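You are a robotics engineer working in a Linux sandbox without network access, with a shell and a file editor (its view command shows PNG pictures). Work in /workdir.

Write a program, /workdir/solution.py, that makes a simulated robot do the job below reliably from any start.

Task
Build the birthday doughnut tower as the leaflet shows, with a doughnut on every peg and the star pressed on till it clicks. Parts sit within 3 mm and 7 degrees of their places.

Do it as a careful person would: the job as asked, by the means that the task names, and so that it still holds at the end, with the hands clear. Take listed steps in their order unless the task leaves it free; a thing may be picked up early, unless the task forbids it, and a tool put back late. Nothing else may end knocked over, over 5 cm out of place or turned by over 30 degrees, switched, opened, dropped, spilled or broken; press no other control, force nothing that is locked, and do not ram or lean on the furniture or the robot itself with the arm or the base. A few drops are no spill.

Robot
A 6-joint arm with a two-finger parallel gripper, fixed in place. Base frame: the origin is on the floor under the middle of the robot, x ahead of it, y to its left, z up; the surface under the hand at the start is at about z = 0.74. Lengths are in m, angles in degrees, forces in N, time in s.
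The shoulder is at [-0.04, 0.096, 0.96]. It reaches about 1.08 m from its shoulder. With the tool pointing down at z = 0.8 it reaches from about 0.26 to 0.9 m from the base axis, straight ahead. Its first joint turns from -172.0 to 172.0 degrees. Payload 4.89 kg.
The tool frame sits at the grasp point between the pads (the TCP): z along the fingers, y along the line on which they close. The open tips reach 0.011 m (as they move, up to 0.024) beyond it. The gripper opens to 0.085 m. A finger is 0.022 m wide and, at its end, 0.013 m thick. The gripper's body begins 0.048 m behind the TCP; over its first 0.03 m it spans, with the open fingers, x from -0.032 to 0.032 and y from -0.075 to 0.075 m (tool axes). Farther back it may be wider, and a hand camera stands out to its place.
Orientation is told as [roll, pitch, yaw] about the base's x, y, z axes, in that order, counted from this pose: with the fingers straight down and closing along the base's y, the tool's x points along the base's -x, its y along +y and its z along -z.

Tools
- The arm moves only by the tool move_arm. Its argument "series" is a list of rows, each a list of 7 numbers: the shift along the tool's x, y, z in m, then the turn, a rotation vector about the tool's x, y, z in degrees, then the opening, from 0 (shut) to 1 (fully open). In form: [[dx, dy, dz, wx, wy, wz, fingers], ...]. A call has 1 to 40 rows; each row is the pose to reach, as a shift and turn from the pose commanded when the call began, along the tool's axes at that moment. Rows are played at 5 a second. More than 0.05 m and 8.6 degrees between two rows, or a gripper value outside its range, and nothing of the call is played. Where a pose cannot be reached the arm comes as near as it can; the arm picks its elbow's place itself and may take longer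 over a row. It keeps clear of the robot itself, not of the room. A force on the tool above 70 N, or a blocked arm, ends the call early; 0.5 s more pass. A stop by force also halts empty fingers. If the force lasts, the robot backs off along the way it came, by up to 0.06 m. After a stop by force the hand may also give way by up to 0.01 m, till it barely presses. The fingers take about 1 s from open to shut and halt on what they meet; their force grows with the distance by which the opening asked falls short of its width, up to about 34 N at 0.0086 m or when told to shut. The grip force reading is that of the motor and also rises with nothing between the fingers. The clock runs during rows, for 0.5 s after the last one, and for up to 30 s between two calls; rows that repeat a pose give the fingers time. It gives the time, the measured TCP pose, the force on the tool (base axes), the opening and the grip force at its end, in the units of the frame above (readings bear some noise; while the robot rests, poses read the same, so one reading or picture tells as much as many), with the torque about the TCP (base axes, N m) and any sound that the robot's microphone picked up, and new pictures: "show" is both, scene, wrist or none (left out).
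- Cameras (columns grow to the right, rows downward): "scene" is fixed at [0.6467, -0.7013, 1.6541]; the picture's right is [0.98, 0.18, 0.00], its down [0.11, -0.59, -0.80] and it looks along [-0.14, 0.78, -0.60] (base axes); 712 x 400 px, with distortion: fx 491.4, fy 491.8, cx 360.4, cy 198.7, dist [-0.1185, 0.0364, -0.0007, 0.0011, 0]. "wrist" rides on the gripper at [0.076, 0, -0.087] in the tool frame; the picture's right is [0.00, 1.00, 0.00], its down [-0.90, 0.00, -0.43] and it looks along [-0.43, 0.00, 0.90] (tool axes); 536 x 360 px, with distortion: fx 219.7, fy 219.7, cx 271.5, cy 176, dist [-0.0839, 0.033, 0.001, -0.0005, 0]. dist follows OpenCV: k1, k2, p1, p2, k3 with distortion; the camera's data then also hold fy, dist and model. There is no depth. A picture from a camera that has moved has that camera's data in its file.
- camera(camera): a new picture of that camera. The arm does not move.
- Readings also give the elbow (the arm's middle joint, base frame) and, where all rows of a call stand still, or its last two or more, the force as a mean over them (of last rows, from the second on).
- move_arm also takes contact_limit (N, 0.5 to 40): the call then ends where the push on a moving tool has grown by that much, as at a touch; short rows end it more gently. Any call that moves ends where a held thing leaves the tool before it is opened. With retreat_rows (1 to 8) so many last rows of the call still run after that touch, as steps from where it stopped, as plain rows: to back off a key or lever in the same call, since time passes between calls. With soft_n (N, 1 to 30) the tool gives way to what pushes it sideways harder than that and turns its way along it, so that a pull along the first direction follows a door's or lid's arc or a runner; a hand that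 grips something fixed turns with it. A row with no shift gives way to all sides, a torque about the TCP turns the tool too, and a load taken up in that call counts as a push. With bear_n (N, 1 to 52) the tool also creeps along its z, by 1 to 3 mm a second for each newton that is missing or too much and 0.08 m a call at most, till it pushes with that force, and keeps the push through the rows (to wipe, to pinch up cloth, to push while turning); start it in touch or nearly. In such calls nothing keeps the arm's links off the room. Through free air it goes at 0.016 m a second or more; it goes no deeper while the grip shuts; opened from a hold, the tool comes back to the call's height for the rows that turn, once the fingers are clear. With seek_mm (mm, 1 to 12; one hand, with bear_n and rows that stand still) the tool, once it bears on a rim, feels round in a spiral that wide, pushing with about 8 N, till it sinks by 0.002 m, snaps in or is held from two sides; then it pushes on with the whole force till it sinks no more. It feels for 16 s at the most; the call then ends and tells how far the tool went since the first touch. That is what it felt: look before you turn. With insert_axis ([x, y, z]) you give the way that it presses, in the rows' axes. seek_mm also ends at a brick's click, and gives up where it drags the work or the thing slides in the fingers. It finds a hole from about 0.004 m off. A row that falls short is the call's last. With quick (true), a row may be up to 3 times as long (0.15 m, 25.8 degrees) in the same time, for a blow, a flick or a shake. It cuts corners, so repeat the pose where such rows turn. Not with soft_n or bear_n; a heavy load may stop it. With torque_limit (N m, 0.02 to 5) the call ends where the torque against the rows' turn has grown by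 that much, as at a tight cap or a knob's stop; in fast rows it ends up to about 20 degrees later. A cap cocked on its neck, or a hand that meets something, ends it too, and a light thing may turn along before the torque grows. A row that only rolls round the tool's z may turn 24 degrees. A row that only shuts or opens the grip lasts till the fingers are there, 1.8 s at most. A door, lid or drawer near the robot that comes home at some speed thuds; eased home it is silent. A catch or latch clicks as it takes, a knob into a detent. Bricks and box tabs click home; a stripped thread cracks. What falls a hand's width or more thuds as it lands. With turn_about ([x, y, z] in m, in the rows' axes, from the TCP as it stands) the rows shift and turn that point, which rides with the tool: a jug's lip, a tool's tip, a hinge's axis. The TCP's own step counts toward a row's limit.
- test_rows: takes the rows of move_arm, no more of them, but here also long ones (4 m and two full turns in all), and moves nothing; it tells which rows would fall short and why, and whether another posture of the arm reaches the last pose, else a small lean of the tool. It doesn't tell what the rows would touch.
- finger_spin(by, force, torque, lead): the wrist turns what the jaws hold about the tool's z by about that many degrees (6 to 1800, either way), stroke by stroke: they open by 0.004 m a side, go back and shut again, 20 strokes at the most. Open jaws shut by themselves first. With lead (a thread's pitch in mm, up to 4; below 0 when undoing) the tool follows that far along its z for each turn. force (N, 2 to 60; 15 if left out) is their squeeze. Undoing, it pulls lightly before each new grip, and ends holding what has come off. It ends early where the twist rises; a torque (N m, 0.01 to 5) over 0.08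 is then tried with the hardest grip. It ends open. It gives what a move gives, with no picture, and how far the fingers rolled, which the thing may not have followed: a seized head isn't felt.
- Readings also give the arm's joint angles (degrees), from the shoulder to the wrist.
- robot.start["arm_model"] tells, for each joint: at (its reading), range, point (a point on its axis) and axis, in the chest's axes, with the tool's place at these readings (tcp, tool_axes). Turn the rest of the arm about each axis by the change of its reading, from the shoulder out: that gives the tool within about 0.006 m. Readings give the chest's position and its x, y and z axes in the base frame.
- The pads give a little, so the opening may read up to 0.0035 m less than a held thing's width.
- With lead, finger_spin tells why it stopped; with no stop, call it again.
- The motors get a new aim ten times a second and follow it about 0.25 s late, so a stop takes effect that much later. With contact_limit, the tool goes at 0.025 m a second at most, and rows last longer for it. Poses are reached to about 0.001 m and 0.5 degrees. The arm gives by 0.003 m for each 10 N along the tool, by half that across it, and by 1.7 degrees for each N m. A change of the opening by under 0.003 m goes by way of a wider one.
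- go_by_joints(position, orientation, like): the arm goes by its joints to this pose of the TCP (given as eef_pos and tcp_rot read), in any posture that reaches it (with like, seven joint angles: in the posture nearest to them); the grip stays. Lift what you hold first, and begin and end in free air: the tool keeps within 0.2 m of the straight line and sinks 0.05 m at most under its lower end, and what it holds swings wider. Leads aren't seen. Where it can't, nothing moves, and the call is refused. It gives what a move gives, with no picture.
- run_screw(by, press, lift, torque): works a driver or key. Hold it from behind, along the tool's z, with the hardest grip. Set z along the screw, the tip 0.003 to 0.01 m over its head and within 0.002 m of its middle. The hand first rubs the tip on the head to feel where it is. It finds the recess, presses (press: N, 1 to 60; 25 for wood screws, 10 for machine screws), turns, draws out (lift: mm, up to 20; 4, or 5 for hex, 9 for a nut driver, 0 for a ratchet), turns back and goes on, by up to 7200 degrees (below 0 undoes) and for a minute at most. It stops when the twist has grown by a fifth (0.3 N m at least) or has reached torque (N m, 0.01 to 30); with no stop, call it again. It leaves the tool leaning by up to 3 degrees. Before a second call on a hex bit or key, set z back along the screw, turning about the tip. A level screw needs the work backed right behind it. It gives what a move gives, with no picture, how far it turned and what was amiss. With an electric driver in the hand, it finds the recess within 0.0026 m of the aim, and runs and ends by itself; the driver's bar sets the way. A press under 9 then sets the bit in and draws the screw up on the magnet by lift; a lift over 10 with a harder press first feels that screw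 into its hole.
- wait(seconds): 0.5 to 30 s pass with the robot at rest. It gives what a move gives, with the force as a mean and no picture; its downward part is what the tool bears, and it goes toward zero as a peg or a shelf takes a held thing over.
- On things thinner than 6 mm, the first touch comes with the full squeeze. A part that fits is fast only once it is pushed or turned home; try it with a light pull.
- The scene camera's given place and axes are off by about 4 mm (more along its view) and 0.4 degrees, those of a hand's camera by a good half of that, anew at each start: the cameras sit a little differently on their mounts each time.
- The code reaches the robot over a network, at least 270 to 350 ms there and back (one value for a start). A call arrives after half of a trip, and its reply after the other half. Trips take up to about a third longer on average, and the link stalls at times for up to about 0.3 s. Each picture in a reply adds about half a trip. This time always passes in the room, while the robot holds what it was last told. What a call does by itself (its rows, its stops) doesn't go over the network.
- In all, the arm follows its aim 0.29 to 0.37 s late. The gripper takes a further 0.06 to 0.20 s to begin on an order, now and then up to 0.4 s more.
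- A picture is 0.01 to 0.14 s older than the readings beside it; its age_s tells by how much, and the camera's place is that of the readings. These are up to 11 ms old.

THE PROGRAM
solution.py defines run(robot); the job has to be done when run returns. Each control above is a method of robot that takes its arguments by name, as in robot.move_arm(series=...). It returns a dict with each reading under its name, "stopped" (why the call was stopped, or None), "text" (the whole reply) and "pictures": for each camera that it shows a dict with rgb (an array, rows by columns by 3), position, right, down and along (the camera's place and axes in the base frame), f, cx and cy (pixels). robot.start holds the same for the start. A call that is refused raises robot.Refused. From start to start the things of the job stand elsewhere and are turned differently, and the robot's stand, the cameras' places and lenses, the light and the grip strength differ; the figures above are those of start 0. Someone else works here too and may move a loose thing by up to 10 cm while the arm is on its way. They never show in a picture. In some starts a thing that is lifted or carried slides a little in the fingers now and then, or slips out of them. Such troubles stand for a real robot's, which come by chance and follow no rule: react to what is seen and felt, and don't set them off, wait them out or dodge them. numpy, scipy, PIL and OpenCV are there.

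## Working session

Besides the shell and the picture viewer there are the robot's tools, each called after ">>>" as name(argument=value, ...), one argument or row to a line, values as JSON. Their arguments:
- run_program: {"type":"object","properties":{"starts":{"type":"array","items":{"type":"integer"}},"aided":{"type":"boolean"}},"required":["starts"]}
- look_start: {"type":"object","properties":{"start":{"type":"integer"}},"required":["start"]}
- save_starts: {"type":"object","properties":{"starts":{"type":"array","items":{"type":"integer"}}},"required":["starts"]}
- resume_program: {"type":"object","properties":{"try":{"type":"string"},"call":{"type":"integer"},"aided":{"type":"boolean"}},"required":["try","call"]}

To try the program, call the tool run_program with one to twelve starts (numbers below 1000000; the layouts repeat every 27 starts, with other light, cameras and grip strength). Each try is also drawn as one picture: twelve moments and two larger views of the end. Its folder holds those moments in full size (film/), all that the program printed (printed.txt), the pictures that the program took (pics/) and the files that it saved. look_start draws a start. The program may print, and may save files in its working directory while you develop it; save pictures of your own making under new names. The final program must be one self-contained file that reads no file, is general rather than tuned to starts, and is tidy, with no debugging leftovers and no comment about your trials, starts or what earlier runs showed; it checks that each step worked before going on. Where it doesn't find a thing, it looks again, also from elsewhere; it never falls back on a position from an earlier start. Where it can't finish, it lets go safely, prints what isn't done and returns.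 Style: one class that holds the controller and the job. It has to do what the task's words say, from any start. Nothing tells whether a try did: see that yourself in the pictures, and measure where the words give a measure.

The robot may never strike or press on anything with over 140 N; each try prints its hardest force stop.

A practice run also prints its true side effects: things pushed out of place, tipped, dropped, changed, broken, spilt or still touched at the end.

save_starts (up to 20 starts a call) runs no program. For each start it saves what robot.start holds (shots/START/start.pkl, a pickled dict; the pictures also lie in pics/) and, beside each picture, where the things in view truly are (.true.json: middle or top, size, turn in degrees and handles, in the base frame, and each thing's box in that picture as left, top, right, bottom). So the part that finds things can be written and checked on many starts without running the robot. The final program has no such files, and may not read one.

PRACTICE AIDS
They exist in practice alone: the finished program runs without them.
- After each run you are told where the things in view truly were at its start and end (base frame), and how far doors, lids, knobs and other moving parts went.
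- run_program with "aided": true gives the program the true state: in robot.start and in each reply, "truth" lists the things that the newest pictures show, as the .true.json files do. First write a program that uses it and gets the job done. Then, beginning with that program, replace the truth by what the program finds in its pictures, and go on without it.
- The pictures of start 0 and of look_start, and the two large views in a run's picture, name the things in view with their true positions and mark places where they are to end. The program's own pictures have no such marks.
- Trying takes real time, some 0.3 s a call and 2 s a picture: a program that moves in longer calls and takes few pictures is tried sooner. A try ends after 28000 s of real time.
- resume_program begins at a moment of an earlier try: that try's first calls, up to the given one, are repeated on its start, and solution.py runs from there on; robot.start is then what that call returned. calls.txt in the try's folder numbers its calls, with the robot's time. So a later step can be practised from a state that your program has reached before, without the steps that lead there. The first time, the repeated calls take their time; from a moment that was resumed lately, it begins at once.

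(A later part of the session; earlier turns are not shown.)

```bash
cd /workdir && cat src/e_plan.py
```

```text
# ---------------------------------------------------------------- the arm and its paths

SHOULDER = np.array([0.06, 0, 0.96])
UPPER_ARM, FOREARM, SIDE_STEP, WRIST_STEP, HAND_LENGTH = 0.425, 0.392, 0.134, 0.1, 0.242
LONGEST_SPAN = 0.808
CEILING = 1.14
# The ways to vary a path, plainest first: its rise, its bulge away from the robot, and the tool's straightening.
DETOURS = sorted(product(np.arange(0, 0.34, 0.02), (0, 0.07, -0.07, 0.14, -0.14, -0.21), (0, 0.9)),
                 key=lambda way: way[0] + abs(way[1]) / 2.5 + way[2] / 15)


def posture(poses):
    """For each tool pose: the angle of the arm's last joint, balls that cover the arm, and its slack.

    The slack falls from 1 to 0 as the arm nears one of its limits, or its elbow the pole behind it.
    """
    across, along = poses[:, :3, 0], poses[:, :3, 2]
    wrist = poses[:, :3, 3] - HAND_LENGTH * along - SHOULDER
    radius = np.hypot(wrist[:, 0], wrist[:, 1])
    bearing = np.arctan2(wrist[:, 1], wrist[:, 0]) - np.arcsin(np.minimum(SIDE_STEP / radius, 1))
    side = np.c_[-np.sin(bearing), np.cos(bearing), 0 * bearing]
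    spread = np.linalg.norm(np.cross(along, side), axis=1) + 1e-9
    step = np.cross(along, side) / spread[:, None]
    end = wrist - WRIST_STEP * step - SIDE_STEP * side
    span = np.linalg.norm(end, axis=1, keepdims=True)
    share = (UPPER_ARM ** 2 - FOREARM ** 2 + span ** 2) / (2 * span)
    elbow = (end * share + np.cross(end, side) * np.sqrt(np.maximum(UPPER_ARM ** 2 - share ** 2, 0))) / span
    roll = np.degrees(np.arctan2((np.cross(across, step) * along).sum(1), -(across * step).sum(1)))
    centres = SHOULDER + np.stack([wrist, end + SIDE_STEP * side, end + SIDE_STEP * side / 2,
                                   *[end + (elbow - end) * k / 5 for k in range(6)],
                                   *[elbow * k / 5 + SIDE_STEP * side for k in (3, 4, 5)]], 1)
    bend = np.degrees(np.arctan2((np.cross(end - elbow, step) * side).sum(1), ((end - elbow) * step).sum(1)))
    off_pole = np.cross(elbow, side)[:, 2] + 0.105 - 0.17 * np.maximum(bearing - 1.3, 0)
    slack = np.min([(LONGEST_SPAN - span[:, 0]) / 0.04, (span[:, 0] - 0.24) / 0.05, (radius - 0.29) / 0.05, off_pole / 0.03,
                    (166 - abs(roll)) / 25, (150 - abs(wrap(bend + 13))) / 25, (spread - 0.45) / 0.2], 0).clip(max=1)
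    return Record(roll=roll, slack=slack, balls=np.concatenate([centres, np.full((*centres.shape[:2], 1), 0.07)], -1))


def bearing_of(point):
    return np.degrees(np.arctan2(point[1] - SHOULDER[1], point[0] - SHOULDER[0]))


def raised(pose, rise):
    """The pose lifted, and moved in or out as far as the arm's limits ask."""
    aside = np.array(sorted(range(-120, 121, 5), key=abs)) * MM
    poses = np.repeat(pose[None], len(aside), 0)
    poses[:, :3, 3] += aside[:, None] * heading(bearing_of(pose[:3, 3])) + UP * np.clip(CEILING - pose[2, 3], 0, rise)
    return poses[np.argmax(posture(poses).slack > 0)]


def backed_off(tools, distance, slant=0.0):
    """Tool poses moved as nearly upwards as they can go between the open jaws, or slanting back along the fingers."""
    way = (UP - tools[..., 2:3, 1] * tools[..., :3, 1]) * (1 - slant) - tools[..., :3, 2] * slant
    tools = tools.copy()
    tools[..., :3, 3] += distance * way / np.linalg.norm(way, axis=-1, keepdims=True)
    return tools


def clearance(poses, balls, solids):
    """At each pose, the least gap that the arm and the balls on its tool keep from the solids and the table's rims."""
    body = np.concatenate([carried(poses, balls), posture(poses).balls], 1)
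    return np.minimum(gaps(body, solids).min(1), (body[..., 2] - body[..., 3]).min(1) - TABLE_Z - 0.012)


def find_route(start, goal, balls, solids, margin, table=None):
    """The lowest free way up, across and down, as tool poses, or None. Given a table, it keeps off its front edge."""
    ends = np.array([start, goal])
    tight, least_slack = min(clearance(ends, balls, solids).min(), 4 * MM) - 2 * MM, min(posture(ends).slack.min(), 0)
    outward = heading(bearing_of(ends[:, :3, 3].mean(0)))
    twist = wrap(bearing_of(goal[:3, 3]) - bearing_of(start[:3, 3])) - np.diff(posture(ends).roll)[0]
    for rise, bulge, straighten in DETOURS:
        over_start, over_goal = raised(start, rise), raised(goal, rise)
        legs = [glide(start, over_start), glide(over_start, over_goal, 0.03, 6.5, twist, bulge * outward, straighten),
                glide(over_goal, goal)]
        route = np.concatenate([legs[0], [over_start], legs[1], [over_goal], legs[2]])
        arm, inside = posture(route), np.ones(1) if table is None else (np.linalg.inv(table) @ route)[:, 0, 3]
        if (arm.slack.min() > least_slack - 0.03 and abs(np.diff(arm.roll)).max() < 45
                and inside.min() > min(inside[0], inside[-1], 0.1) - 0.02):
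            gap = clearance(route, balls, solids)
            if gap.min() > tight and gap[len(legs[0]):-len(legs[2])].min() > margin:
                return route
    return None


def find_vantages(point, distance, count, balls, solids):
    """Free tool poses whose camera looks at the point from well apart directions, in the order of the wrist's turn."""
    sight = turn(0, -CAMERA_LEAN, 0)[:3, 2]
    choices = np.array(list(product((1, 1.25, 1.55, 1.9), (-15, 0, 15, 30, 45), range(0, 360, 20))))
    poses = np.array([shift(point) @ aim(yaw, tilt) @ shift(-CAMERA_AT - far * distance * sight)
                      for far, tilt, yaw in choices])
    arm, sights = posture(poses), poses[:, :3, :3] @ sight
    lines = point - sights[:, None] * np.arange(0.04, distance, 0.02)[:, None]
    hidden = gaps(np.concatenate([lines, np.full((*lines.shape[:2], 1), 0.01)], -1), solids).min(1) < 0
    cost = 2 * choices[:, 0] + abs(choices[:, 1] - 5) / 45 + abs(arm.roll) / 250 + 1.5 * hidden
    cost[(arm.slack < 0.2) | (clearance(poses, balls, solids) < 0.025)] = np.inf
    chosen = []
    while len(chosen) < count and np.isfinite(cost.min()):
        chosen.append(cost.argmin())
        cost = cost + 3 * ramp(-np.linalg.norm(sights - sights[chosen[-1]], axis=1), -0.8, 0)
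    return poses[sorted(chosen, key=lambda index: arm.roll[index])]


def crowding(gap, enough):
    """The cost of coming closer than enough."""
    return np.where(gap > 1 * MM, 4 * ramp(-gap, -enough, 0) ** 2, np.inf)


def rate_holds(tools, part, width, manners, solids, ground, limit):
    """For each tool pose that holds the part: the cost of coming and going there, and the number of the best manner.

    A manner is the opening beyond the part's width, the slant of the way, and its cost; ground gives the height
    of the low things. Costs above the limit may be given as endless.
    """
    arm, shut = posture(tools), hand_balls(round(width / MM))
    floor = np.clip(corners_of(part)[:, 2].min(), TABLE_Z, TABLE_Z + 0.012)
    lowest = (tools[:, 2, :3] @ shut[:, :3].T - shut[:, 3]).min(1) + tools[:, 2, 3]
    plain = crowding(lowest - floor, 4.5 * MM) + 2 * (1 + tools[:, 2, 2]) + abs(arm.roll) / 400
    plain[(arm.slack <= 0) | (tools[:, 2, 2] > 0.05) | (abs(tools[:, 2, 1]) > 0.75)] = np.inf
    if (plain < limit).any():
        plain[plain < limit] += crowding(gaps(carried(tools[plain < limit], shut), solids, 0.01), 4 * MM).max(1)
    costs, own = np.full((len(manners), len(tools)), np.inf), solids_of([part])
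    enough = np.array([2.5] * len(own) + [5 if piece.paint == 'plate' else 10 for piece in solids] + [1]) * MM
    for row, (extra, slant, cost) in enumerate(manners):
        usable = plain + cost + 1.5 * (1 - arm.slack) ** 2 < np.minimum(costs.min(0), limit)
        if usable.any() and width + extra <= FULL_OPENING:
            stops = ((0, 0), (0.015, 0), (0.04, slant), (STAND_OFF, slant))
            way = np.concatenate([backed_off(tools[usable], *stop) for stop in stops])
            hand, arms = carried(way, hand_balls(round((width + extra) / MM))), posture(way)
            gap = gaps(np.concatenate([hand, arms.balls], 1), own + solids, 0.01).reshape(4, usable.sum(), -1).min(0)
            slack, low = arms.slack.reshape(4, -1).min(0), hand[:usable.sum()]
            strain = np.where((slack > 0) & (np.ptp(arms.roll.reshape(4, -1), axis=0) < 45), 1.5 * (1 - slack) ** 2, np.inf)
            overlap = ramp((ground(low[..., :3]) - low[..., 2] + low[..., 3]).max(1), -3 * MM, 2 * MM)
            costs[row, usable] = plain[usable] + cost + strain + crowding(gap, enough).max(1) + 1.5 * overlap
    return costs.min(0), costs.argmin(0)
```

```bash
cd /workdir && cat src/f_job.py
```

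```text
# ---------------------------------------------------------------- the job

# The leaflet's steps in their order: the part that gives the frame, and the places in that frame (mm).
STEPS = {
    'long pillar': ('base', [UP * 16]),
    'chocolate': ('base', [peg + UP * 16 for peg in BASE_PEGS]),
    'middle plate': ('base', [UP * 68]),
    'pink': ('middle plate', [peg + UP * 6 for peg in MIDDLE_PEGS]),
    'short pillar': ('base', [UP * 90]),
    'top plate': ('base', [UP * 120]),
    'white': ('base', [UP * 138, UP * 161]),
    'star': ('base', [UP * 188]),
}
# How far (mm) each part goes down over its peg.
ENTRY = {'long pillar': 14, 'chocolate': 20, 'middle plate': 35, 'pink': 20, 'short pillar': 13, 'top plate': 13,
         'white': 61, 'star': 11}
# The tilt at which a part lies on the table, or from which a doughnut topples onto its underside.
LYING = {'long pillar': 90, 'short pillar': 90, 'top plate': 116, 'star': 96, **dict.fromkeys(DOUGHNUTS, 72)}
# Where fits of two parts cover the same pixels, the larger part is the likelier one.
HEAD_START = {'middle plate': 0.3, 'top plate': 0.2, 'long pillar': 0.15}
# How far the tool may have to turn a part over its place to find the fit.
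SWEEP = {'top plate': 105}
# Manners of coming to a part and of leaving it: (opening beyond its width, slant of the way, cost).
PICKING = ((16 * MM, 0, 0), (11 * MM, 0, 0.3), (7 * MM, 0, 0.9), (11 * MM, 0.8, 1.2), (7 * MM, 0.8, 1.8))
RELEASING = ((9 * MM, 0, 0), (6 * MM, 0, 0.4), (42 * MM, 0, 1.5))
# Rounds of stations over the table: (radius, bearings, tilt).
SURVEYS = ([(0.52, (5, 30, 55, 80), 0), (0.58, (80, 55, 30, 5), 22)],
           [(0.42, (-15, 17, 42, 67, 95), -8), (0.62, (70, 45, 18, -10), 10)])
PASS_SCORE = 0.4
# Points on the tool by which two of its poses are told apart.
TELLTALES = np.array([[0, 0, 0], [0.06, 0, 0], [0, 0, -0.1]])


class TowerBuilder:
    """Finds the parts and builds the tower step by step.

    A step that goes wrong raises RuntimeError; the builder then looks again and makes a new plan.
    """

    def __init__(self, robot):
        self.robot = robot
        self.held, self.clicked = None, False
        self.read(robot.start)
        self.command, self.opening = self.tool, FULL_OPENING
        self.gain, self.mount = np.ones(3, np.float32), np.eye(4)
        self.things, self.room, self.tried = [], [], []
        self.table = self.chart = self.relief = self.trouble_at = None
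        self.surveys = 0

    # ------------------------------------------------------------ moving

    def read(self, reply):
        attitude = Rotation.from_euler('xyz', reply['tcp_rot'], degrees=True).as_rotvec(degrees=True)
        self.tool, self.width = shift(reply['eef_pos']) @ turn(attitude) @ FINGERS_DOWN, reply['width']
        sounds = str(reply.get('heard'))
        if 'snap' in sounds or 'pop' in sounds:
            self.clicked = sounds.rfind('snap') > sounds.rfind('pop')

    def play(self, poses, opening=None, **options):
        """Runs the tool through the poses, and gives the last reply. Only a touch that was asked for may end it."""
        self.opening = self.opening if opening is None else opening
        while True:
            steps = np.linalg.inv(self.command) @ np.array(poses[:40])
            turns = Rotation.from_matrix(steps[:, :3, :3]).as_rotvec(degrees=True)
            count = max(np.cumprod(np.linalg.norm(turns, axis=1) < 150).sum(), 1)
            rows = np.c_[steps[:, :3, 3], turns, np.full(len(steps), self.opening / FULL_OPENING)][:count]
            reply = self.robot.move_arm(series=rows.tolist(), **options)
            self.read(reply)
            stopped = reply['stopped'] or next((key for key in reply if 'out of reach' in key), '')
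            self.command, poses = self.tool if stopped else poses[count - 1], poses[count:]
            if self.held and ('left the tool' in stopped or self.width < self.held.width - 3.5 * MM):
                kind, self.held, self.trouble_at = self.held.kind, None, self.tool[:3, 3]
                raise RuntimeError(f'the {kind} slipped out of the fingers')
            if stopped and 'as was asked' not in stopped:
                raise RuntimeError(f'the arm was stopped: {stopped}')
            if stopped or not len(poses):
                return reply

    def slide(self, goal, step=0.01, touch=None):
        """Goes straight to the goal. With a touch (N) it stops there, and tells whether it did."""
        start, options = self.command, {'contact_limit': touch} if touch else {}
        if not self.play([*glide(start, goal, step, 4), goal], **options)['stopped']:
            return False
        way = goal[:3, 3] - start[:3, 3]
        self.command = shift(way * ((self.tool - goal)[:3, 3] @ way) / max(way @ way, 1e-9)) @ goal
        return True

    def rise(self, height, step=0.015):
        self.slide(shift(0, 0, height) @ self.command, step)

    def balls(self, opening=None):
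        """Balls that cover the hand and what it holds, in the tool's frame."""
        if self.held:
            load = carried(self.held.pose[None], part_balls(self.held))[0]
            return np.vstack([hand_balls(round(self.width / MM)), load])
        return hand_balls(round((opening or self.opening) / MM))

    def obstacles(self, but=None):
        return self.room + solids_of(self.others(but))

    def travel(self, goal, opening=None):
        routes = (find_route(self.command, goal, self.balls(opening), self.obstacles(), margin, self.held and self.table)
                  for margin in (0.016, 0.007))
        route = next((route for route in routes if route is not None), None)
        if route is None:
            raise RuntimeError('no free path was found')
        self.play(route, opening)

    # ------------------------------------------------------------ seeing

    def look(self):
        """Comes to rest and gives a view from the wrist."""
        shot = self.play([self.command] * 2, show='wrist')['pictures']['wrist']
        drift = np.linalg.inv(self.command) @ self.tool
        self.command = self.command @ shift(0.2 * drift[:3, 3]) @ turn(0.2 * rotvec_of(drift))
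        return make_view(shot, self.gain, self.mount, self.tool, self.width)

    def look_at(self, point, count=3, distance=0.2):
        opening, views = None if self.held else FULL_OPENING, []
        vantages = find_vantages(point, distance, count, self.balls(opening), self.obstacles())
        if len(vantages) < 2:
            raise RuntimeError('no place to look from was found')
        rolls = posture(np.array([self.command, vantages[0], vantages[-1]])).roll
        for vantage in vantages[::1 if abs(rolls[1] - rolls[0]) < abs(rolls[2] - rolls[0]) else -1]:
            self.travel(vantage, opening)
            views.append(self.look())
        return views

    def survey(self):
        """Views of the whole table; each survey uses other stations than the last."""
        views, self.surveys = [], self.surveys + 1
        for radius, bearings, tilt in SURVEYS[(self.surveys - 1) % len(SURVEYS)]:
            for bearing in bearings:
                station = shift(SHOULDER + radius * heading(bearing) + 0.12 * UP) @ aim(bearing, tilt)
                station = raised(station, 0)
                if clearance(station[None], self.balls(), self.obstacles())[0] > 0.02:
                    self.travel(station, FULL_OPENING)
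                    views.append(self.look())
        return views

    def learn_room(self):
        """Surveys the table, calibrates the camera on the base, and finds the parts and what must be kept clear of."""
        self.slide(raised(self.command, 1.08 - self.command[2, 3]), 0.02)
        self.things, views = [], self.survey()
        gain = white_balance(views)
        self.gain = self.gain * gain
        for view in views:
            view.rgb *= gain
        self.chart = make_chart(SHOULDER + 0.55 * heading(50), 0.72, 2 * MM)
        self.room = find_leaflet(views)
        base = find_base(views, self.chart)
        if base is None:
            views += self.survey()
            base = find_base(views, self.chart)
        if base is None:
            raise RuntimeError('the base was not found')
        self.things = [base]
        close = self.look_at(middle_of(base), 4, 0.25)
        base, self.mount = calibrate(base, close + best_views(views, middle_of(base)))
        views += close
        for view in views:
            view.pose = view.given @ self.mount
        picture = blend(self.chart, TABLE_Z + 6 * MM, views, lambda view: view.rgb, 8)
        edges = straight_edges(self.chart, picture.mean(2))
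        self.table, self.relief = find_table(edges, SHOULDER), find_relief(self.chart, picture, edges)
        self.things = [square_up(base, close, self.table)]
        self.room = find_leaflet(views) + find_clutter(self.chart, picture)
        self.take_stock(views, self.chart.centre, self.chart.reach)
        leftmost = max(apply(np.linalg.inv(self.table), corners_of(thing))[:, 1].max() for thing in self.things)
        self.room += walls(self.table, find_wall(self.chart, picture.mean(2), self.table, leftmost))
        return True

    def ground(self, points):
        return TABLE_Z + read_chart(self.chart, self.relief, points)

    def others(self, but=None):
        return [thing for thing in self.things if thing is not but]

    def loose(self, kind=None):
        return [thing for thing in self.things[1:] if thing.place is None and kind in (None, thing.kind)]

    def lacking(self, kind):
        return len(STEPS[kind][1]) - sum(thing.kind == kind for thing in self.things)

    def take_stock(self, views, centre, reach, highest=0.012):
        """Checks the loose parts within reach of the centre, and searches there for those that are lacking."""
        candidates = []
        for thing in self.loose():
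            near = best_views(views, middle_of(thing))
            if near and np.linalg.norm((middle_of(thing) - centre)[:2]) < reach:
                self.things = self.others(thing)
                candidates.append(settle(thing, near, self.things))
                if thing.kind not in DOUGHNUTS or candidates[-1].score < 0.6:
                    candidates.append(search(thing.kind, middle_of(thing), near, self.things))
                self.things.append(thing)
                thing.doubted = True
        self.things = [thing for thing in self.things if not thing.doubted]
        self.accept([candidate for candidate in candidates if candidate.score > 0.6], views)
        chart = make_chart(centre, reach, 3 * MM)
        marked = lru_cache(maxsize=None)(lambda mark: seeds(mark, views, chart, highest))
        for kinds, tumbled in ((('middle plate', *DOUGHNUTS), False), (STEPS, True)):
            for kind in filter(self.lacking, kinds):
                for mark in MARKS[kind][:None if tumbled else 1]:
                    free = [seed for seed in marked(mark) if self.is_vacant(kind, seed) and best_views(views, seed)]
                    candidates += [search(kind, seed, best_views(views, seed), self.things, tumbled)
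                                   for seed in free[:self.lacking(kind) + 3]]
            self.accept([one for one in candidates if one.kind in kinds and one.score > (PASS_SCORE if tumbled else 0.55)],
                        views)

    def is_vacant(self, kind, point):
        """Whether the point is on the table and not taken by anything that could be mistaken for such a part."""
        solids = [piece for piece in self.obstacles() if piece.paint in (None, *LOOKALIKES[kind])]
        return gap_at(point, solids) > 3 * MM and apply(np.linalg.inv(self.table), point[None])[0, 0] > -0.01

    def accept(self, candidates, views):
        for thing in sorted(candidates, key=lambda one: -one.score - HEAD_START.get(one.kind, 0)):
            if self.lacking(thing.kind) and self.is_vacant(thing.kind, middle_of(thing)):
                ranges = [np.linalg.norm(view.pose[:3, 3] - middle_of(thing)) for view in best_views(views, middle_of(thing))]
                thing.sure = sum(far < 0.3 for far in ranges) >= 2 and len(views) < 6
                self.things.append(thing)

    def inspect(self, thing):
        point = self.trouble_at = middle_of(thing)
        self.take_stock(self.look_at(point), point, 0.13, max(corners_of(thing)[:, 2].min() - TABLE_Z, 0.012))

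    def hunt(self, kind):
        """Looks for a lacking part: first round where the trouble was, then over the whole table."""
        if self.trouble_at is not None:
            point, self.trouble_at = np.r_[self.trouble_at[:2], TABLE_Z + 0.02], None
            self.take_stock(self.look_at(point, 3, 0.27), point, 0.22, self.highest_rest(point, 0.22))
        if not self.loose(kind):
            views = self.survey()
            self.take_stock(views, self.chart.centre, self.chart.reach)
        if not self.loose(kind):
            point = middle_of(self.things[0])
            self.take_stock(self.look_at(point, 4, 0.27), point, 0.2, self.highest_rest(point, 0))

    def highest_rest(self, point, reach):
        """How high over the table a part near the point may have come to rest."""
        if np.linalg.norm((point - middle_of(self.things[0]))[:2]) > reach + 0.12:
            return 0.012
        return corners_of(self.tower())[:, 2].max() - TABLE_Z

    # ------------------------------------------------------------ the tower

    def tower(self):
        """The base with all that is built on it, as one thing."""
        base = moved(self.things[0], self.things[0].pose)
        base.solids = [posed(piece, np.linalg.inv(base.pose))
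                       for piece in solids_of([base, *[thing for thing in self.things if thing.place is not None]])]
        return base

    def in_hand(self, view):
        return [moved(self.held, view.tool @ self.held.pose)] if self.held else []

    def check_tower(self, view):
        """Whether the view shows the tower where it was."""
        tower = self.tower()
        seen = fit(tower, [view], (5, 5, 0, 0, 0, 2), self.loose() + self.in_hand(view))
        return seen.score > PASS_SCORE and distance_between(seen.pose, tower.pose) < 2 * MM

    def locate_tower(self, views=None):
        views, tower = views or self.look_at(middle_of(self.things[0]), 3, 0.27), self.tower()
        for view in views:
            mask_out(view, [piece.points for piece in solids_of(self.in_hand(view))])
        seen = fit(tower, views, (5, 5, 0, 0, 0, 3), self.loose())
        if seen.score < 0.5:
            seen = max(seen, find_again(tower, views), key=lambda one: one.score)
        if seen.score < 0.35:
            raise RuntimeError('the tower was not found')
        if distance_between(seen.pose, tower.pose) > 1.2 * MM or abs(wrap(yaw_of(seen.pose) - yaw_of(tower.pose))) > 0.8:
            for thing in [self.things[0], *[thing for thing in self.things if thing.place is not None]]:
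                thing.pose = seen.pose @ np.linalg.inv(tower.pose) @ thing.pose

    def place_pose(self, kind, place):
< truncated lines 278-331 >
...it, solids = None, np.inf, self.obstacles(but=thing)
        for grasp in grasps(thing.kind):
            pick = self.best_hold(thing, [thing.pose], grasp, PICKING, solids, limit - grasp.cost)
            put = pick and self.best_hold(thing, goals, grasp, RELEASING, solids, limit - grasp.cost - pick.cost, sweep)
            if put:
                best, limit = Record(grasp=grasp, pick=pick, put=put), grasp.cost + pick.cost + put.cost - 0.05
            if grasp.cost > limit:
                break
        return best

    def resting_places(self, thing, tilt):
        """Poses on free, flat patches of the table; a tilted part points its top to one side of the robot."""
        size = np.linalg.norm(corners_of(thing) - middle_of(thing), axis=1).max()
        spots = apply(self.table, block(np.arange(0.05 + size, 0.45, 0.02), np.arange(-1, 1, 0.02), (0,)))
        heights = self.ground(spots[:, None] + [heading(a) * size * s for a in range(0, 360, 20) for s in (0.3, 0.65, 1)])
        space = gaps(np.c_[spots + 0.025 * UP, np.full(len(spots), size)][:, None], self.obstacles(but=thing)).min(1)
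        cost = (np.linalg.norm(spots - middle_of(thing), axis=1) / 2 - 6 * space + 30 * np.ptp(heights, axis=1)
                + abs(np.linalg.norm((spots - SHOULDER)[:, :2], axis=1) - 0.6))
        cost[space < 0.012], poses = np.inf, []
        while len(poses) < 6 and np.isfinite(cost.min()):
            spot, floor = spots[cost.argmin()], heights[cost.argmin()].max()
            cost[np.linalg.norm(spots - spot, axis=1) < 0.06] = np.inf
            for aside in (-90, 90) if thing.kind in DOUGHNUTS else (-35, 35):
                pose = (shift(spot) @ turn(0, 0, bearing_of(spot) - 90 + aside) @ turn(tilt, 0, 0)
                        @ shift(0, 0, -MIDDLE[thing.kind] * MM))
                poses.append(shift(0, 0, floor - corners_of(moved(thing, pose))[:, 2].min()) @ pose)
        return poses

    # ------------------------------------------------------------ handling

    def pick(self, thing, plan):
        """Takes the part, checking it just before and after."""
        tool, slant, grasp = plan.pick.tool, plan.pick.slant, plan.grasp
        self.tried.append(tool)
        self.travel(backed_off(tool, STAND_OFF, slant), plan.pick.opening)
        self.trouble_at, thing.sure = middle_of(thing), False
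        seen = fit(thing, [self.look()], (4, 4, 1, 1, 1, 3), self.others(thing))
        if seen.score < PASS_SCORE or np.linalg.norm(middle_of(seen) - middle_of(thing)) > 4 * MM:
            raise RuntimeError(f'the {thing.kind} is not where it was')
        tool = shift(middle_of(seen) - middle_of(thing)) @ tool
        self.slide(backed_off(tool, 0.06, slant))
        if (slant and self.slide(backed_off(tool, 0.01), 5 * MM, touch=4)) or self.slide(tool, 5 * MM, touch=4):
            if distance_between(self.tool, tool) > 3 * MM:
                self.slide(backed_off(tool, STAND_OFF, slant))
                raise RuntimeError(f'the fingers met something on the way to the {thing.kind}')
            self.rise(1.5 * MM)
        self.play([self.command], grasp.width - 6 * MM if thing.kind in DOUGHNUTS else 0)
        if not -3.5 * MM < self.width - grasp.width < 2.5 * MM:
            self.play([self.command], plan.pick.opening)
            self.slide(backed_off(tool, STAND_OFF, slant))
            raise RuntimeError(f'the fingers did not get the {thing.kind}')
        miss = (np.linalg.inv(self.tool) @ tool)[:3, 3] * [1, 0, 1]
        self.things, self.held = self.others(thing), moved(thing, shift(miss) @ np.linalg.inv(grasp.pose))
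        self.held.width, self.held.solids = self.width, SOLIDS[thing.kind]
        self.lift_clear(0.015 if slant else 0.025)
        if slant:
            self.slide(backed_off(tool, STAND_OFF, slant))
        self.check_grip(self.look())

    def lift_clear(self, height):
        """Lifts the held part by a height, and off its peg if it is on one."""
        on_peg = gap_between(moved(self.held, self.tool @ self.held.pose), solids_of([self.tower()])) < 0
        self.rise(height + on_peg * ENTRY[self.held.kind] * MM, 8 * MM)

    def check_grip(self, view):
        seen = find_in_hand(self.in_hand(view)[0], view)
        if seen.score > 0.3:
            self.held.pose = np.linalg.inv(view.tool) @ seen.pose

    def carry(self, goals, height, sweep=0):
        """Brings the held part over the best of the goals, and gives the way to put it there with a view from above."""
        for _ in range(4):
            before = self.held.pose
            put = self.best_hold(self.held, goals, Record(pose=np.linalg.inv(before), width=self.width),
                                 RELEASING, self.obstacles(), sweep=sweep)
            if put is None:
                break
            hover = shift(0, 0, height) @ put.tool
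            if distance_between(hover, self.command) < 0.012 and np.linalg.norm(rotvec_of(hover.T @ self.command)) < 15:
                self.slide(hover)
            else:
                self.travel(hover)
            put.view = self.look()
            self.check_grip(put.view)
            slip = np.linalg.inv(before) @ self.held.pose
            if np.linalg.norm(slip[:3, 3]) < 3 * MM and np.linalg.norm(rotvec_of(slip)) < 4:
                return put
        raise RuntimeError(f'the {self.held.kind} cannot be put down as it is held')

    def lower(self, goal, touch):
        """Lets the held part down at the goal till it touches, and tells how far above the goal it is."""
        self.slide(shift(0, 0, -4 * MM) @ goal @ np.linalg.inv(self.held.pose), 3 * MM, touch)
        return (self.tool @ self.held.pose - goal)[2, 3]

    def hold_over(self, goal, height):
        self.slide(shift(0, 0, height) @ goal @ np.linalg.inv(self.held.pose), 5 * MM)

    def let_go(self, opening, pose):
        """Opens, backs off, and gives the part's record."""
        thing, self.held = moved(self.held, pose), None
        self.things.append(thing)
        self.play([self.command], opening)
        self.slide(backed_off(self.command, 0.02), 7 * MM)
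        self.slide(backed_off(self.command, STAND_OFF - 0.02), 0.02)
        return thing

    def set_down(self, goals):
        """Puts the held part on the table."""
        put = self.carry(goals, 0.03)
        goal = goals[put.index] @ put.spin
        self.hold_over(goal, 0.015)
        self.lower(shift(0, 0, -8 * MM) @ goal, 3)
        self.let_go(put.opening, self.tool @ self.held.pose)

    def feel_for_square(self, goal):
        """Turns the top plate step by step till its hidden socket drops over the pillar.

        The socket's lead-in twists the pillar to the end of its play; a turn on and a little back centres both.
        """
        missed = False
        for angle in range(0, SWEEP['top plate'], 5):
            if self.lower(goal @ turn(0, 0, angle), 3) > 4 * MM:
                missed = True
                self.rise(3 * MM)
                self.hold_over(goal @ turn(0, 0, angle + 5), (self.command @ self.held.pose - goal)[2, 3])
            elif missed:
                self.hold_over(goal @ turn(0, 0, angle + 11), 1.5 * MM)
                self.hold_over(goal @ turn(0, 0, angle + 6.5), 1.5 * MM)
                return goal @ turn(0, 0, angle + 6.5)
            else:
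                self.hold_over(goal @ turn(0, 0, angle), 0.018)
                self.hold_over(goal @ turn(0, 0, angle + 5), 0.018)
        return None

    def centre_on(self, goal):
        """Centres a doughnut that has touched down. The touch tells how far from the camera it really is."""
        held = self.tool @ self.held.pose
        sight = held[:3, 3] + UP * 0.015 - apply(self.tool, CAMERA_AT[None])[0]
        farther = sight / sight[2] * np.clip((goal - held)[2, 3], -2 * MM, 2 * MM)
        self.held.pose = np.linalg.inv(self.tool) @ shift(farther / 2) @ held
        for _ in range(3):
            miss = (goal - self.tool @ self.held.pose)[:3, 3]
            if np.hypot(*miss[:2]) < 0.7 * MM:
                break
            self.slide(shift(*miss[:2], 0.3 * MM) @ self.command)

    def seat(self, goal):
        """Lets the held part down over its peg and presses it home; tells whether it got there."""
        kind = self.held.kind
        if kind == 'top plate':
            goal = self.feel_for_square(goal)
            if goal is None:
                return False
        self.clicked = False
        height = self.lower(goal, 3)
        if height > 4 * MM:
            height = self.lower(goal, 6)
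        if kind in DOUGHNUTS:
            if height < 7 * MM:
                self.centre_on(goal)
            return height < 7 * MM
        if height < (ENTRY[kind] - 3) * MM:
            height = self.lower(goal, 15)
            if kind == 'star' and not self.clicked:
                self.lower(shift(0, 0, -4 * MM) @ goal, 28)
        return self.clicked or height < 4 * MM

    def install(self):
        """Puts the held part in its place on the tower."""
        kind, failures = self.held.kind, 0
        for _ in range(5):
            goals, places = self.goals(kind)
            height = (ENTRY[kind] + 10) * MM - (goals[0] - self.place_pose(kind, 0))[2, 3]
            put = self.carry(goals, height, SWEEP.get(kind, 0))
            if not self.check_tower(put.view):
                before = self.things[0].pose
                self.locate_tower()
                if self.things[0].pose is not before:
                    continue
                put = self.carry(goals, height, SWEEP.get(kind, 0))
            goal = goals[put.index] @ put.spin
            self.hold_over(goal, height - 5 * MM)
            if self.seat(goal):
                thing = self.let_go(put.opening, goal)
                thing.place = places[put.index]
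                if not self.confirm(thing, [self.look()], 4 * MM):
                    raise RuntimeError(f'the {kind} does not seem to sit in its place')
                return
            self.rise((goal - self.command @ self.held.pose)[2, 3] + height, 6 * MM)
            self.locate_tower()
            failures += 1
            if failures == 2:
                break
        raise RuntimeError(f'the {kind} would not go into its place')

    def shift_aside(self, things):
        """Moves one of the parts to a free patch, upright if that can be done; tells whether a way was found."""
        for upright_first, thing in product((True, False), things):
            if not thing.sure:
                self.inspect(thing)
                return True
            rests = self.resting_places(thing, 0 if upright_first else LYING.get(thing.kind, 0))
            plan = self.plan(thing, rests)
            if plan:
                self.pick(thing, plan)
                self.set_down(rests)
                return True
        return False

    def advance(self, kind):
        """Does the next thing that brings a part of this kind closer to its place."""
        goals, places = self.goals(kind)
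        room_needed = solids_of([make_thing(kind, goal) for goal in goals])
        in_the_way = [thing for thing in self.loose() if gap_between(thing, room_needed) < 3 * MM]
        if self.shift_aside([thing for thing in in_the_way if thing.kind != kind]):
            return
        loose = sorted([thing for thing in in_the_way if thing.kind == kind] or self.loose(kind),
                       key=lambda thing: np.linalg.norm(middle_of(thing) - SHOULDER))
        if not loose:
            return self.hunt(kind)
        for thing in loose:
            if not thing.sure:
                return self.inspect(thing)
            thing.place = next((place for place in places if self.sits_at(thing, place, 1.6 * MM)), None)
            if thing.place is not None:
                return
            plan = self.plan(thing, goals, SWEEP.get(kind, 0))
            if plan:
                self.pick(thing, plan)
                return self.install()
        neighbours = [thing for thing in self.loose() if thing.kind != kind and gap_between(thing, solids_of(loose)) < 0.04]
        if not self.shift_aside(loose) and not self.shift_aside(neighbours):
            for thing in loose:
                thing.sure = False
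            raise RuntimeError(f'no way to grasp the {kind} was found')

    def free_hand(self):
        """Leaves the hand empty and clear of everything. A part that it holds is put on a free patch of the table."""
        if self.held:
            self.lift_clear(0.02)
            part = moved(self.held, self.tool @ self.held.pose)
            rests = self.resting_places(part, 0)
            for goals in (rests, self.resting_places(part, LYING.get(part.kind, 0))):
                if self.held:
                    with suppress(RuntimeError):
                        self.set_down(goals)
            if self.held:
                spot = rests[0][:3, 3]
                self.travel(shift(spot + 0.09 * UP) @ aim(bearing_of(spot)))
                self.slide(shift(spot) @ aim(bearing_of(spot)), 4 * MM, touch=3)
                self.let_go(self.width + 9 * MM, self.tool @ self.held.pose)
        elif clearance(self.command[None], self.balls(), self.obstacles())[0] < 0.01:
            self.slide(raised(self.command, 0.05), 0.015)

    def persist(self, action, tries, failure):
        """Repeats an action, through whatever setbacks, till it tells that it is done."""
        setbacks = []
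        for _ in range(tries):
            try:
                self.free_hand()
                if action():
                    return
            except (RuntimeError, self.robot.Refused) as setback:
                print(f'Setback: {setback}.')
                setbacks.append(str(setback))
                if setbacks.count(str(setback)) > 5:
                    break
        raise RuntimeError(failure)

    def do_step(self, kind):
        """Does one step of the leaflet. Doughnuts have play on their pegs, so their first checks are stricter."""
        tolerances = chain((2 * MM, 2 * MM) if kind in DOUGHNUTS else (), repeat(2.6 * MM))

        def work():
            if self.goals(kind)[0]:
                self.advance(kind)
                return False
            return self.check_step(kind, next(tolerances))

        self.tried = []
        self.persist(work, 4 * len(STEPS[kind][1]) + 20, f'the step with the {kind} could not be finished')

    def build(self):
        undone = list(STEPS)
        try:
            self.persist(self.learn_room, 3, 'the parts could not be made out')
            while undone:
                self.do_step(undone[0])
                undone.pop(0)
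            print('The tower is built, and the star has clicked.')
        except (RuntimeError, self.robot.Refused) as setback:
            print(f'Stopped, as {setback}. Not done: {", ".join(undone)}.')
        with suppress(RuntimeError, self.robot.Refused):
            self.free_hand()
            self.slide(raised(self.command, 0.08), 0.02)


def run(robot):
    TowerBuilder(robot).build()
```

```bash
cd /workdir && sed -n 270,340p src/f_job.py; cat dev_tail.py; cat lib.py sub.py; cat t28.py; cat t26.py
```

```text
            seen = max(seen, find_again(tower, views), key=lambda one: one.score)
        if seen.score < 0.35:
            raise RuntimeError('the tower was not found')
        if distance_between(seen.pose, tower.pose) > 1.2 * MM or abs(wrap(yaw_of(seen.pose) - yaw_of(tower.pose))) > 0.8:
            for thing in [self.things[0], *[thing for thing in self.things if thing.place is not None]]:
                thing.pose = seen.pose @ np.linalg.inv(tower.pose) @ thing.pose

    def place_pose(self, kind, place):
        parent, places = STEPS[kind]
        return upright(next(thing for thing in self.things if thing.kind == parent).pose) @ shift(places[place] * MM)

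    def goals(self, kind):
        """The poses that are to be filled next in a step, and the numbers of their places."""
        offsets = STEPS[kind][1]
        empty = set(range(len(offsets))) - {thing.place for thing in self.things if thing.kind == kind}
        places = [place for place in sorted(empty) if offsets[place][2] == offsets[min(empty)][2]]
        return [self.place_pose(kind, place) for place in places], places

    def sits_at(self, thing, place, tolerance):
        error = np.linalg.inv(self.place_pose(thing.kind, place)) @ thing.pose
        twist = wrap(yaw_of(error), SYMMETRY[thing.kind]) if SYMMETRY[thing.kind] >= 90 else 0
        return (np.hypot(*error[:2, 3]) < tolerance and abs(error[2, 3]) < tolerance + 1.5 * MM and tilt_of(error) < 6
                and abs(twist) < 5.5 and (self.clicked or thing.kind != 'star'))

    def confirm(self, thing, views, tolerance):
        """Measures a placed part; if it doesn't sit in its place, it counts as loose again."""
        seen = settle(thing, views, self.others(thing), 3)
        if seen.score < PASS_SCORE or not self.sits_at(seen, thing.place, tolerance):
            thing.place, thing.sure = None, False
        elif len(views) > 1 and thing.kind == 'middle plate':
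            thing.pose = shift(thing.pose[:3, 3]) @ turn(0, 0, yaw_of(seen.pose))
        return thing.place is not None

    def check_step(self, kind, tolerance):
        """Looks at a finished step from three sides before the next one covers it."""
        tier = [thing for thing in self.things if thing.kind == kind]
        views = self.look_at(np.mean([middle_of(thing) for thing in tier], 0), 3, 0.24 if kind == 'chocolate' else 0.19)
        if not all(map(self.check_tower, views[:2])):
            self.locate_tower()
        return all([self.confirm(thing, best_views(views, middle_of(thing)), tolerance) for thing in tier])

    # ------------------------------------------------------------ planning

    def best_hold(self, thing, poses, grasp, manners, solids, limit=np.inf, sweep=0):
        """The best way to hold the part at one of the poses, or None. The tool may have to turn by sweep there."""
        best = None
        for index, pose in enumerate(poses):
            tools = pose @ spins(thing.kind) @ grasp.pose
            costs, choices = rate_holds(tools, moved(thing, pose), grasp.width, manners, solids, self.ground, limit)
            costs = np.max([np.roll(costs, -k) for k in range(sweep // SYMMETRY[thing.kind] + 1)], 0)
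            for tried in self.tried if manners is PICKING else ():
                costs += ramp(-np.linalg.norm(apply(tools, TELLTALES) - apply(tried, TELLTALES), axis=2).max(1), -0.05, 0)
            if costs.min() < limit:
                spin, limit = costs.argmin(), costs.min()
                extra, slant, _ = manners[choices[spin]]
                best = Record(cost=limit, tool=tools[spin], opening=grasp.width + extra, slant=slant, index=index,
                              spin=spins(thing.kind)[spin])
        return best

    def plan(self, thing, goals, sweep=0):
        """The best grasp that serves both to pick the part and to put it at one of the goals, or None."""
        best, limit, solids = None, np.inf, self.obstacles(but=thing)
        for grasp in grasps(thing.kind):
            pick = self.best_hold(thing, [thing.pose], grasp, PICKING, solids, limit - grasp.cost)
            put = pick and self.best_hold(thing, goals, grasp, RELEASING, solids, limit - grasp.cost - pick.cost, sweep)
            if put:
                best, limit = Record(grasp=grasp, pick=pick, put=put), grasp.cost + pick.cost + put.cost - 0.05
            if grasp.cost > limit:
                break
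        return best



# ================================================================ DEV ONLY
import pickle, time, traceback
np.set_printoptions(precision=1, suppress=True, linewidth=200)
DEV = Record(n=0, log={}, snaps={}, out=None, truth=[], t0=time.process_time(), t=0, prints=0)
NAME = {'round tower base': 'base', 'star topper': 'star'}
def say(*a):
    print('%3d %5.0f %4.0f' % (DEV.n, DEV.t, time.process_time() - DEV.t0), *a, file=DEV.out, flush=True)
def err(f, axes=np.eye(3)):
    c = [t for t in DEV.truth if NAME.get(t['name'], t['name'].replace(' doughnut', '')) == f.kind]
    if not c: return ''
    h = np.vstack([p.points for p in SOLIDS[f.kind]])[:, 2].max()
    ctr = f.pose[:3, 3] + f.pose[:3, 2] * h / 2
    t = min(c, key=lambda t: np.linalg.norm(ctr - t['centre']))
    if np.linalg.norm(ctr - t['centre']) > .04 and f.kind in DOUGHNUTS: return ''
    return 'ERR %s tilt %.0f/%s%s' % ((ctr - t['centre']) @ axes * 1000, tilt_of(f.pose), t['tilt'], '' if SYMMETRY[f.kind] < 90 else ' yaw %.1f' % wrap(yaw_of(f.pose) - t['yaw'], 90))
class Spy:
    def __init__(s, r): s.r = r; s.start = r.start; s.Refused = r.Refused; DEV.log[0] = s.strip(r.start)
    def strip(s, o):
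        return {**o, 'pictures': {k: {a: b for a, b in v.items() if a != 'rgb'} for k, v in o.get('pictures', {}).items()}}
    def __getattr__(s, name):
        def call(**k):
            o = getattr(s.r, name)(**k); DEV.n += 1; DEV.log[DEV.n] = {**s.strip(o), 'args': k}; DEV.t = o.get('t', DEV.t)
            if o.get('pictures') and 'truth' in o: DEV.truth = o['truth']['things'] if isinstance(o['truth'], dict) else o['truth']
            if DEV.t > 2300 or DEV.prints > 8: raise KeyError('dev cap')
            if o.get('heard'): say('HEARD', o['heard'])
            if o['stopped'] and 'as was asked' not in o['stopped']: say('STOPPED', o['stopped'], o['wrist_force'])
            return o
        return call
def hook(name, after=None, before=None):
    f = getattr(TowerBuilder, name)
    def g(self, *a, **k):
        b = before(self, *a, **k) if before else None
        r = f(self, *a, **k)
        if after: after(self, r, b, *a, **k)
        return r
    setattr(TowerBuilder, name, g)
def cp(t): return t and moved(t, t.pose)
def snap(s, r, b):
    r.n = DEV.n; DEV.snaps[DEV.n] = dict(things=[cp(t) for t in s.things], held=cp(s.held), command=s.command, width=s.width, opening=s.opening, tool=s.tool)
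hook('look', snap)
def stock(s, r, b, views, centre, reach, *a):
    say('stock', [v.n for v in views], centre[:2] * 1000, 'lacking', {k: s.lacking(k) for k in STEPS if s.lacking(k)})
    for t in s.things:
        if not any(t is o for o in b) and (t.kind not in DOUGHNUTS or t.score < .68 or tilt_of(t.pose) > 1 or reach < .3): say('   ', t.kind, middle_of(t) * 1000, 'tilt %.0f score %.2f' % (tilt_of(t.pose), t.score), err(t))
hook('take_stock', stock, lambda s, *a, **k: list(s.things))
hook('learn_room', lambda s, r, b: say('room', len(s.room), 'mount', s.mount[:3, 3] * 1000, rotvec_of(s.mount), s.things[0].pose[:3, 3] * 1000, '%.1f' % yaw_of(s.things[0].pose), err(s.things[0])))
def planned(s, r, b, thing, goals, *a):
    if not r: return say('plan', thing.kind, middle_of(thing) * 1000, 'NONE')
    say('plan', thing.kind, middle_of(thing) * 1000, 'cost %.1f+%.1f+%.1f' % (r.grasp.cost, r.pick.cost, r.put.cost), 'w %.0f/%.0f/%.0f' % (r.grasp.width * 1e3, r.pick.opening * 1e3, r.put.opening * 1e3), 'tilts %.0f %.0f' % (180 - tilt_of(r.pick.tool), 180 - tilt_of(r.put.tool)), 'tcp', r.grasp.pose[:3, 3] * 1000)
hook('plan', planned)
def gripped(s, r, b, view):
    d = s.held.pose @ np.linalg.inv(b); h = s.in_hand(view)[0]
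    say('  grip w %.1f' % (s.width * 1e3), 'd', (middle_of(s.held) - middle_of(moved(s.held, b))) * 1000, rotvec_of(d), 'score %.2f' % DEV.score, err(h, view.tool[:3, :3]))
hook('check_grip', gripped, lambda s, v: s.held.pose)
_fit = fit
def fit(thing, views, *a, **k):
    r = _fit(thing, views, *a, **k); DEV.score = r.score; DEV.last = (thing, r); return r
hook('check_tower', lambda s, r, b, v: say('  tower', r, 'score %.2f' % DEV.score, (DEV.last[1].pose - DEV.last[0].pose)[:2, 3] * 1000))
hook('locate_tower', lambda s, r, b, *a: say('  LOCATE', 'score %.2f' % DEV.score, (DEV.last[1].pose - DEV.last[0].pose)[:2, 3] * 1000, (s.things[0].pose - b)[:2, 3] * 1000, err(s.things[0])), lambda s, *a: s.things[0].pose)
hook('lower', lambda s, r, b, goal, touch: say('  lower %d N: %.1f' % (touch, r * 1000), (s.tool @ s.held.pose - goal)[:2, 3] * 1000, DEV.log[DEV.n]['wrist_force']))
def sat(s, r, b, thing, place, tol):
    e = np.linalg.inv(s.place_pose(thing.kind, place)) @ thing.pose
    if np.linalg.norm(e[:3, 3]) < .02: say('  sits', r, thing.kind, place, e[:3, 3] * 1000, 'tilt %.0f yaw %.1f score %.2f' % (tilt_of(e), wrap(yaw_of(e), 90), thing.score), err(thing))
hook('sits_at', sat)
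hook('confirm', lambda s, r, b, thing, views, tol: r or say('  NOT CONFIRMED', thing.kind, 'score %.2f' % DEV.score))
def slid(s, goal, step=.01, touch=None):
    if touch == 4: say('  standoff score %.2f' % DEV.score, (middle_of(DEV.last[1]) - middle_of(DEV.last[0])) * 1000, err(DEV.last[1]))
hook('slide', None, slid)
_print = print
def print(*a, **k):
    DEV.prints += 'file' not in k
    if 'file' not in k: say('PRINT', *a, '(last fit %.2f %s)' % (DEV.score, (middle_of(DEV.last[1]) - middle_of(DEV.last[0])) * 1000))
    _print(*a, **k)
def run(robot):
    DEV.out = open('dev.txt', 'w'); b = TowerBuilder(Spy(robot))
    try: b.build()
    except Exception: say(traceback.format_exc()); _print(traceback.format_exc()[-600:])
    say('END')
    pickle.dump(dict(log=DEV.log, snaps=DEV.snaps, state={k: v for k, v in vars(b).items() if k != 'robot'}), open('dev.pkl', 'wb'))
hook('centre_on', lambda s, r, b, goal: say('  centred after %d' % (DEV.n - b), (s.tool @ s.held.pose - goal)[:3, 3] * 1000), lambda s, g: DEV.n)
import glob,pickle,time,sys,json,os
exec(compile(''.join(open(f).read() for f in sorted(glob.glob('/workdir/src/[a-f]_*.py'))),'/workdir/v/all.py','exec'))
open('/workdir/v/all.py','w').write(''.join(open(f).read() for f in sorted(glob.glob('/workdir/src/[a-f]_*.py'))))
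from geo import truth
np.set_printoptions(precision=2,suppress=True,linewidth=160)
def toolpose(o):
    H=shift(o['eef_pos']); H[:3,:3]=Rotation.from_euler('xyz',o['tcp_rot'],degrees=True).as_matrix(); return H@FINGERS_DOWN
def mk(o,gain=np.ones(3,np.float32),mount=np.eye(4)):
    c=o['pictures']['wrist']
    if 'eef_pos' in o: T=toolpose(o)
    else:
        P=shift(c['position']);P[:3,:3]=np.array([c['right'],c['down'],c['along']]).T
        T=P@np.linalg.inv(shift(CAMERA_AT)@turn(0,-25.5,0)@turn(0,0,90))
    return make_view(c,gain,mount,T,o.get('width',.085))
def draw(v,things,size=None,at=None,z=3,others=()):
    im=cv2.resize((v.rgb*(.75+.25*v.clear[...,None])).clip(0,255).astype(np.uint8)[...,::-1],None,fx=z,fy=z,interpolation=cv2.INTER_CUBIC)
    for t in things:
        for p,(P,N) in outline(v,t,silhouettes(v,others)).items():
            for q in project(v,P): cv2.circle(im,tuple(((q+.5)*z-.5).round().astype(int)),1,(0,255,0),-1)
    if size:
        c=(project(v,middle_of(things[0]) if at is None else at)+.5)*z
        im=cv2.getRectSubPix(im,(size,size),tuple(map(float,c)))
    return im
def sheet(T,n,name='v/a.png'):
    T=list(T)+[T[0]*0]*(-len(T)%n);cv2.imwrite('/workdir/'+name,np.vstack([np.hstack(T[i:i+n]) for i in range(0,len(T),n)]))
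def log6(s): return pickle.load(open(f'/workdir/runs/006_start{s}/log.pkl','rb'))['log']
NAME={'round tower base':'base','star topper':'star'}
def kind_of(t): return NAME.get(t['name'],t['name'].replace(' doughnut',''))
def cmp(f,T):
    c=[t for t in T if kind_of(t)==f.kind]
    if not c: return None
    h=np.vstack([p.points for p in SOLIDS[f.kind]])[:,2].max()
    ctr=f.pose[:3,3]+f.pose[:3,2]*h/2
    t=min(c,key=lambda t:np.linalg.norm(ctr-t['centre']))
    return (ctr-t['centre'])*1000,tilt_of(f.pose),t['tilt'],wrap(yaw_of(f.pose)-t['yaw'],90)
def chartpic(b,views):
    ch=b.chart;im=blend(ch,.748,views,lambda v:v.rgb,8).clip(0,255).astype(np.uint8)[...,::-1].copy()
    im[b.relief>.01]=(0,200,200)
    px=lambda P:((P[:,:2]-ch.origin)/ch.cell).round().astype(np.int32)
    for s in b.room[:-1]: cv2.polylines(im,[cv2.convexHull(px(s.points))],True,(255,0,0),1)
    for t in b.things:
        cv2.polylines(im,[cv2.convexHull(px(corners_of(t)))],True,(0,255,0) if t.score>.55 else (0,0,255),1)
    cv2.polylines(im,[px(apply(b.table,np.array([[0,-1.,0],[0,1,0]])))],False,(0,0,255),1)
    M=cv2.getRotationMatrix2D((360,360),-45,1);return cv2.warpAffine(im,M,(720,720))[220:620][::-1]
class Run:
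    def __init__(s,name):
        s.dir=f'/workdir/runs/{name}'; d=pickle.load(open(s.dir+'/dev.pkl','rb')); s.log,s.snaps,s.state=d['log'],d['snaps'],d['state']
        s.pic=dict(zip([n for n,o in s.log.items() if 'wrist' in o['pictures']][::-1],sorted(glob.glob(s.dir+'/pics/*_wrist.png'),key=lambda f:-int(os.path.basename(f).split('_')[0]))))
    def view(s,n):
        o=s.log[n]; c=dict(o['pictures']['wrist']); c['rgb']=cv2.imread(s.pic[n])[...,::-1].copy()
        v=make_view(c,s.state['gain'],s.state['mount'],toolpose(o),o['width']); v.n=n; return v
    def truth(s,n):
        t=s.log[n].get('truth',[]); return t['things'] if isinstance(t,dict) else t
    def builder(s,n):
        b=TowerBuilder.__new__(TowerBuilder); vars(b).update(s.state); vars(b).update(s.snaps[n]); b.tried=[]
        b.things=[moved(t,t.pose) for t in b.things]; b.held=b.held and moved(b.held,b.held.pose)
        for t in b.things+([b.held] if b.held else []): t.solids=SOLIDS[t.kind]
        return b
def sub(p,*pairs):
    p='/workdir/'+p;s=open(p).read()
    for a,b in pairs:
        assert s.count(a)==1,(p,a,s.count(a))
        s=s.replace(a,b)
    open(p,'w').write(s)
from lib import *
import re
S=(28,3,6,9,10,14,15,16,17,19,22,23)
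def profile(held,view,sinks):
    jaws = view.tool[:3, 1]
    level = np.cross(UP, jaws) / np.linalg.norm(np.cross(UP, jaws))
    axes = np.c_[level, jaws, np.cross(level, jaws)]
    leeway = (0.15, 1, 2, 0.2, 0.5, 3 if held.kind == 'middle plate' else 0.2)
    T=[fit(nudged(held, np.array([0, 0, sunk, 0, 0, 0]), axes), [view], leeway, axes=axes, reaches=(4, 3, 2)) for sunk in sinks]
    return [(t.score,(middle_of(held)-middle_of(t))[2]*1000) for t in T]
for kind in sys.argv[1:]:
  for s in S:
    r=Run(f'014_start{s}')
    for n,sn in r.snaps.items():
        if sn['held'] and sn['held'].kind==kind and any(l.startswith('%3d '%n) and 'grip' in l for l in open(r.dir+'/dev.txt')):
            b=r.builder(n); v=r.view(n); h=b.in_hand(v)[0]; P=profile(h,v,range(0,34,3)); e=cmp(h,r.truth(n))
            print(kind[:5],s,n,'true %s'%(e and '%.0f'%e[0][2]),' '.join('%2.0f'%(p[0]*100) for p in P),'best at %.1f'%max(P)[1],'tilt %.0f'%(180-tilt_of(v.tool)))
from lib import *
import re
rng=np.random.default_rng(int(sys.argv[1])); bad=[]
for s in eval(sys.argv[2]):
    r=Run(f'013_start{s}'); total=0; dear=0
    for l in open(r.dir+'/dev.txt'):
        m=re.match(r' *(\d+) +\d+ +\d+ plan ([a-z ]+) \[(.*?)\]',l)
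        if not m: continue
        n=max(k for k in r.snaps if k<=int(m[1])); kind=m[2]; at=np.array(m[3].split(),float)/1000
        for k in range(4 if kind in DOUGHNUTS else 8):
            b=r.builder(n); c=[t for t in b.loose(kind) if np.linalg.norm(middle_of(t)-at)<.02]
            if not c or tilt_of(c[0].pose)>30: break
            t=c[0]; G=b.goals(kind)[0]
            if not G: break
            for _ in range(50):
                pose=shift(heading(rng.uniform(0,360))*rng.uniform(.04,.1))@upright(t.pose)@turn(0,0,rng.uniform(-30,30))
                c=corners_of(moved(t,pose)); pose=shift(0,0,min(b.ground(c).max(),.749)-c[:,2].min())@pose
                if gap_between(moved(t,pose),b.obstacles(but=t))>.006 and apply(np.linalg.inv(b.table),c)[:,0].min()>0: break
            else: continue
            t.pose=pose; total+=1; t0=time.time()
            p=b.plan(t,G,SWEEP.get(kind,0))
            if p: dear+=p.grasp.cost+p.pick.cost+p.put.cost>7; continue
            q=b.plan(t,b.resting_places(t,0))
            L=b.room[:2]
            print(s,n,kind,middle_of(t)*1000,'reach %.2f'%np.hypot(*(middle_of(t)-SHOULDER)[:2]),'gap leaflet %.0f wall %.0f things %.0f'%tuple(1000*gap_between(t,x) for x in (b.room[:1],b.room[-3:],solids_of(b.others(t)))),'aside',bool(q),'%.0fs'%(time.time()-t0),flush=True)
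            bad.append((s,n,kind,at,pose))
    print('==',s,total,'dear',dear,flush=True)
pickle.dump(bad,open(f'v/bad{sys.argv[1]}.pkl','wb'))
```

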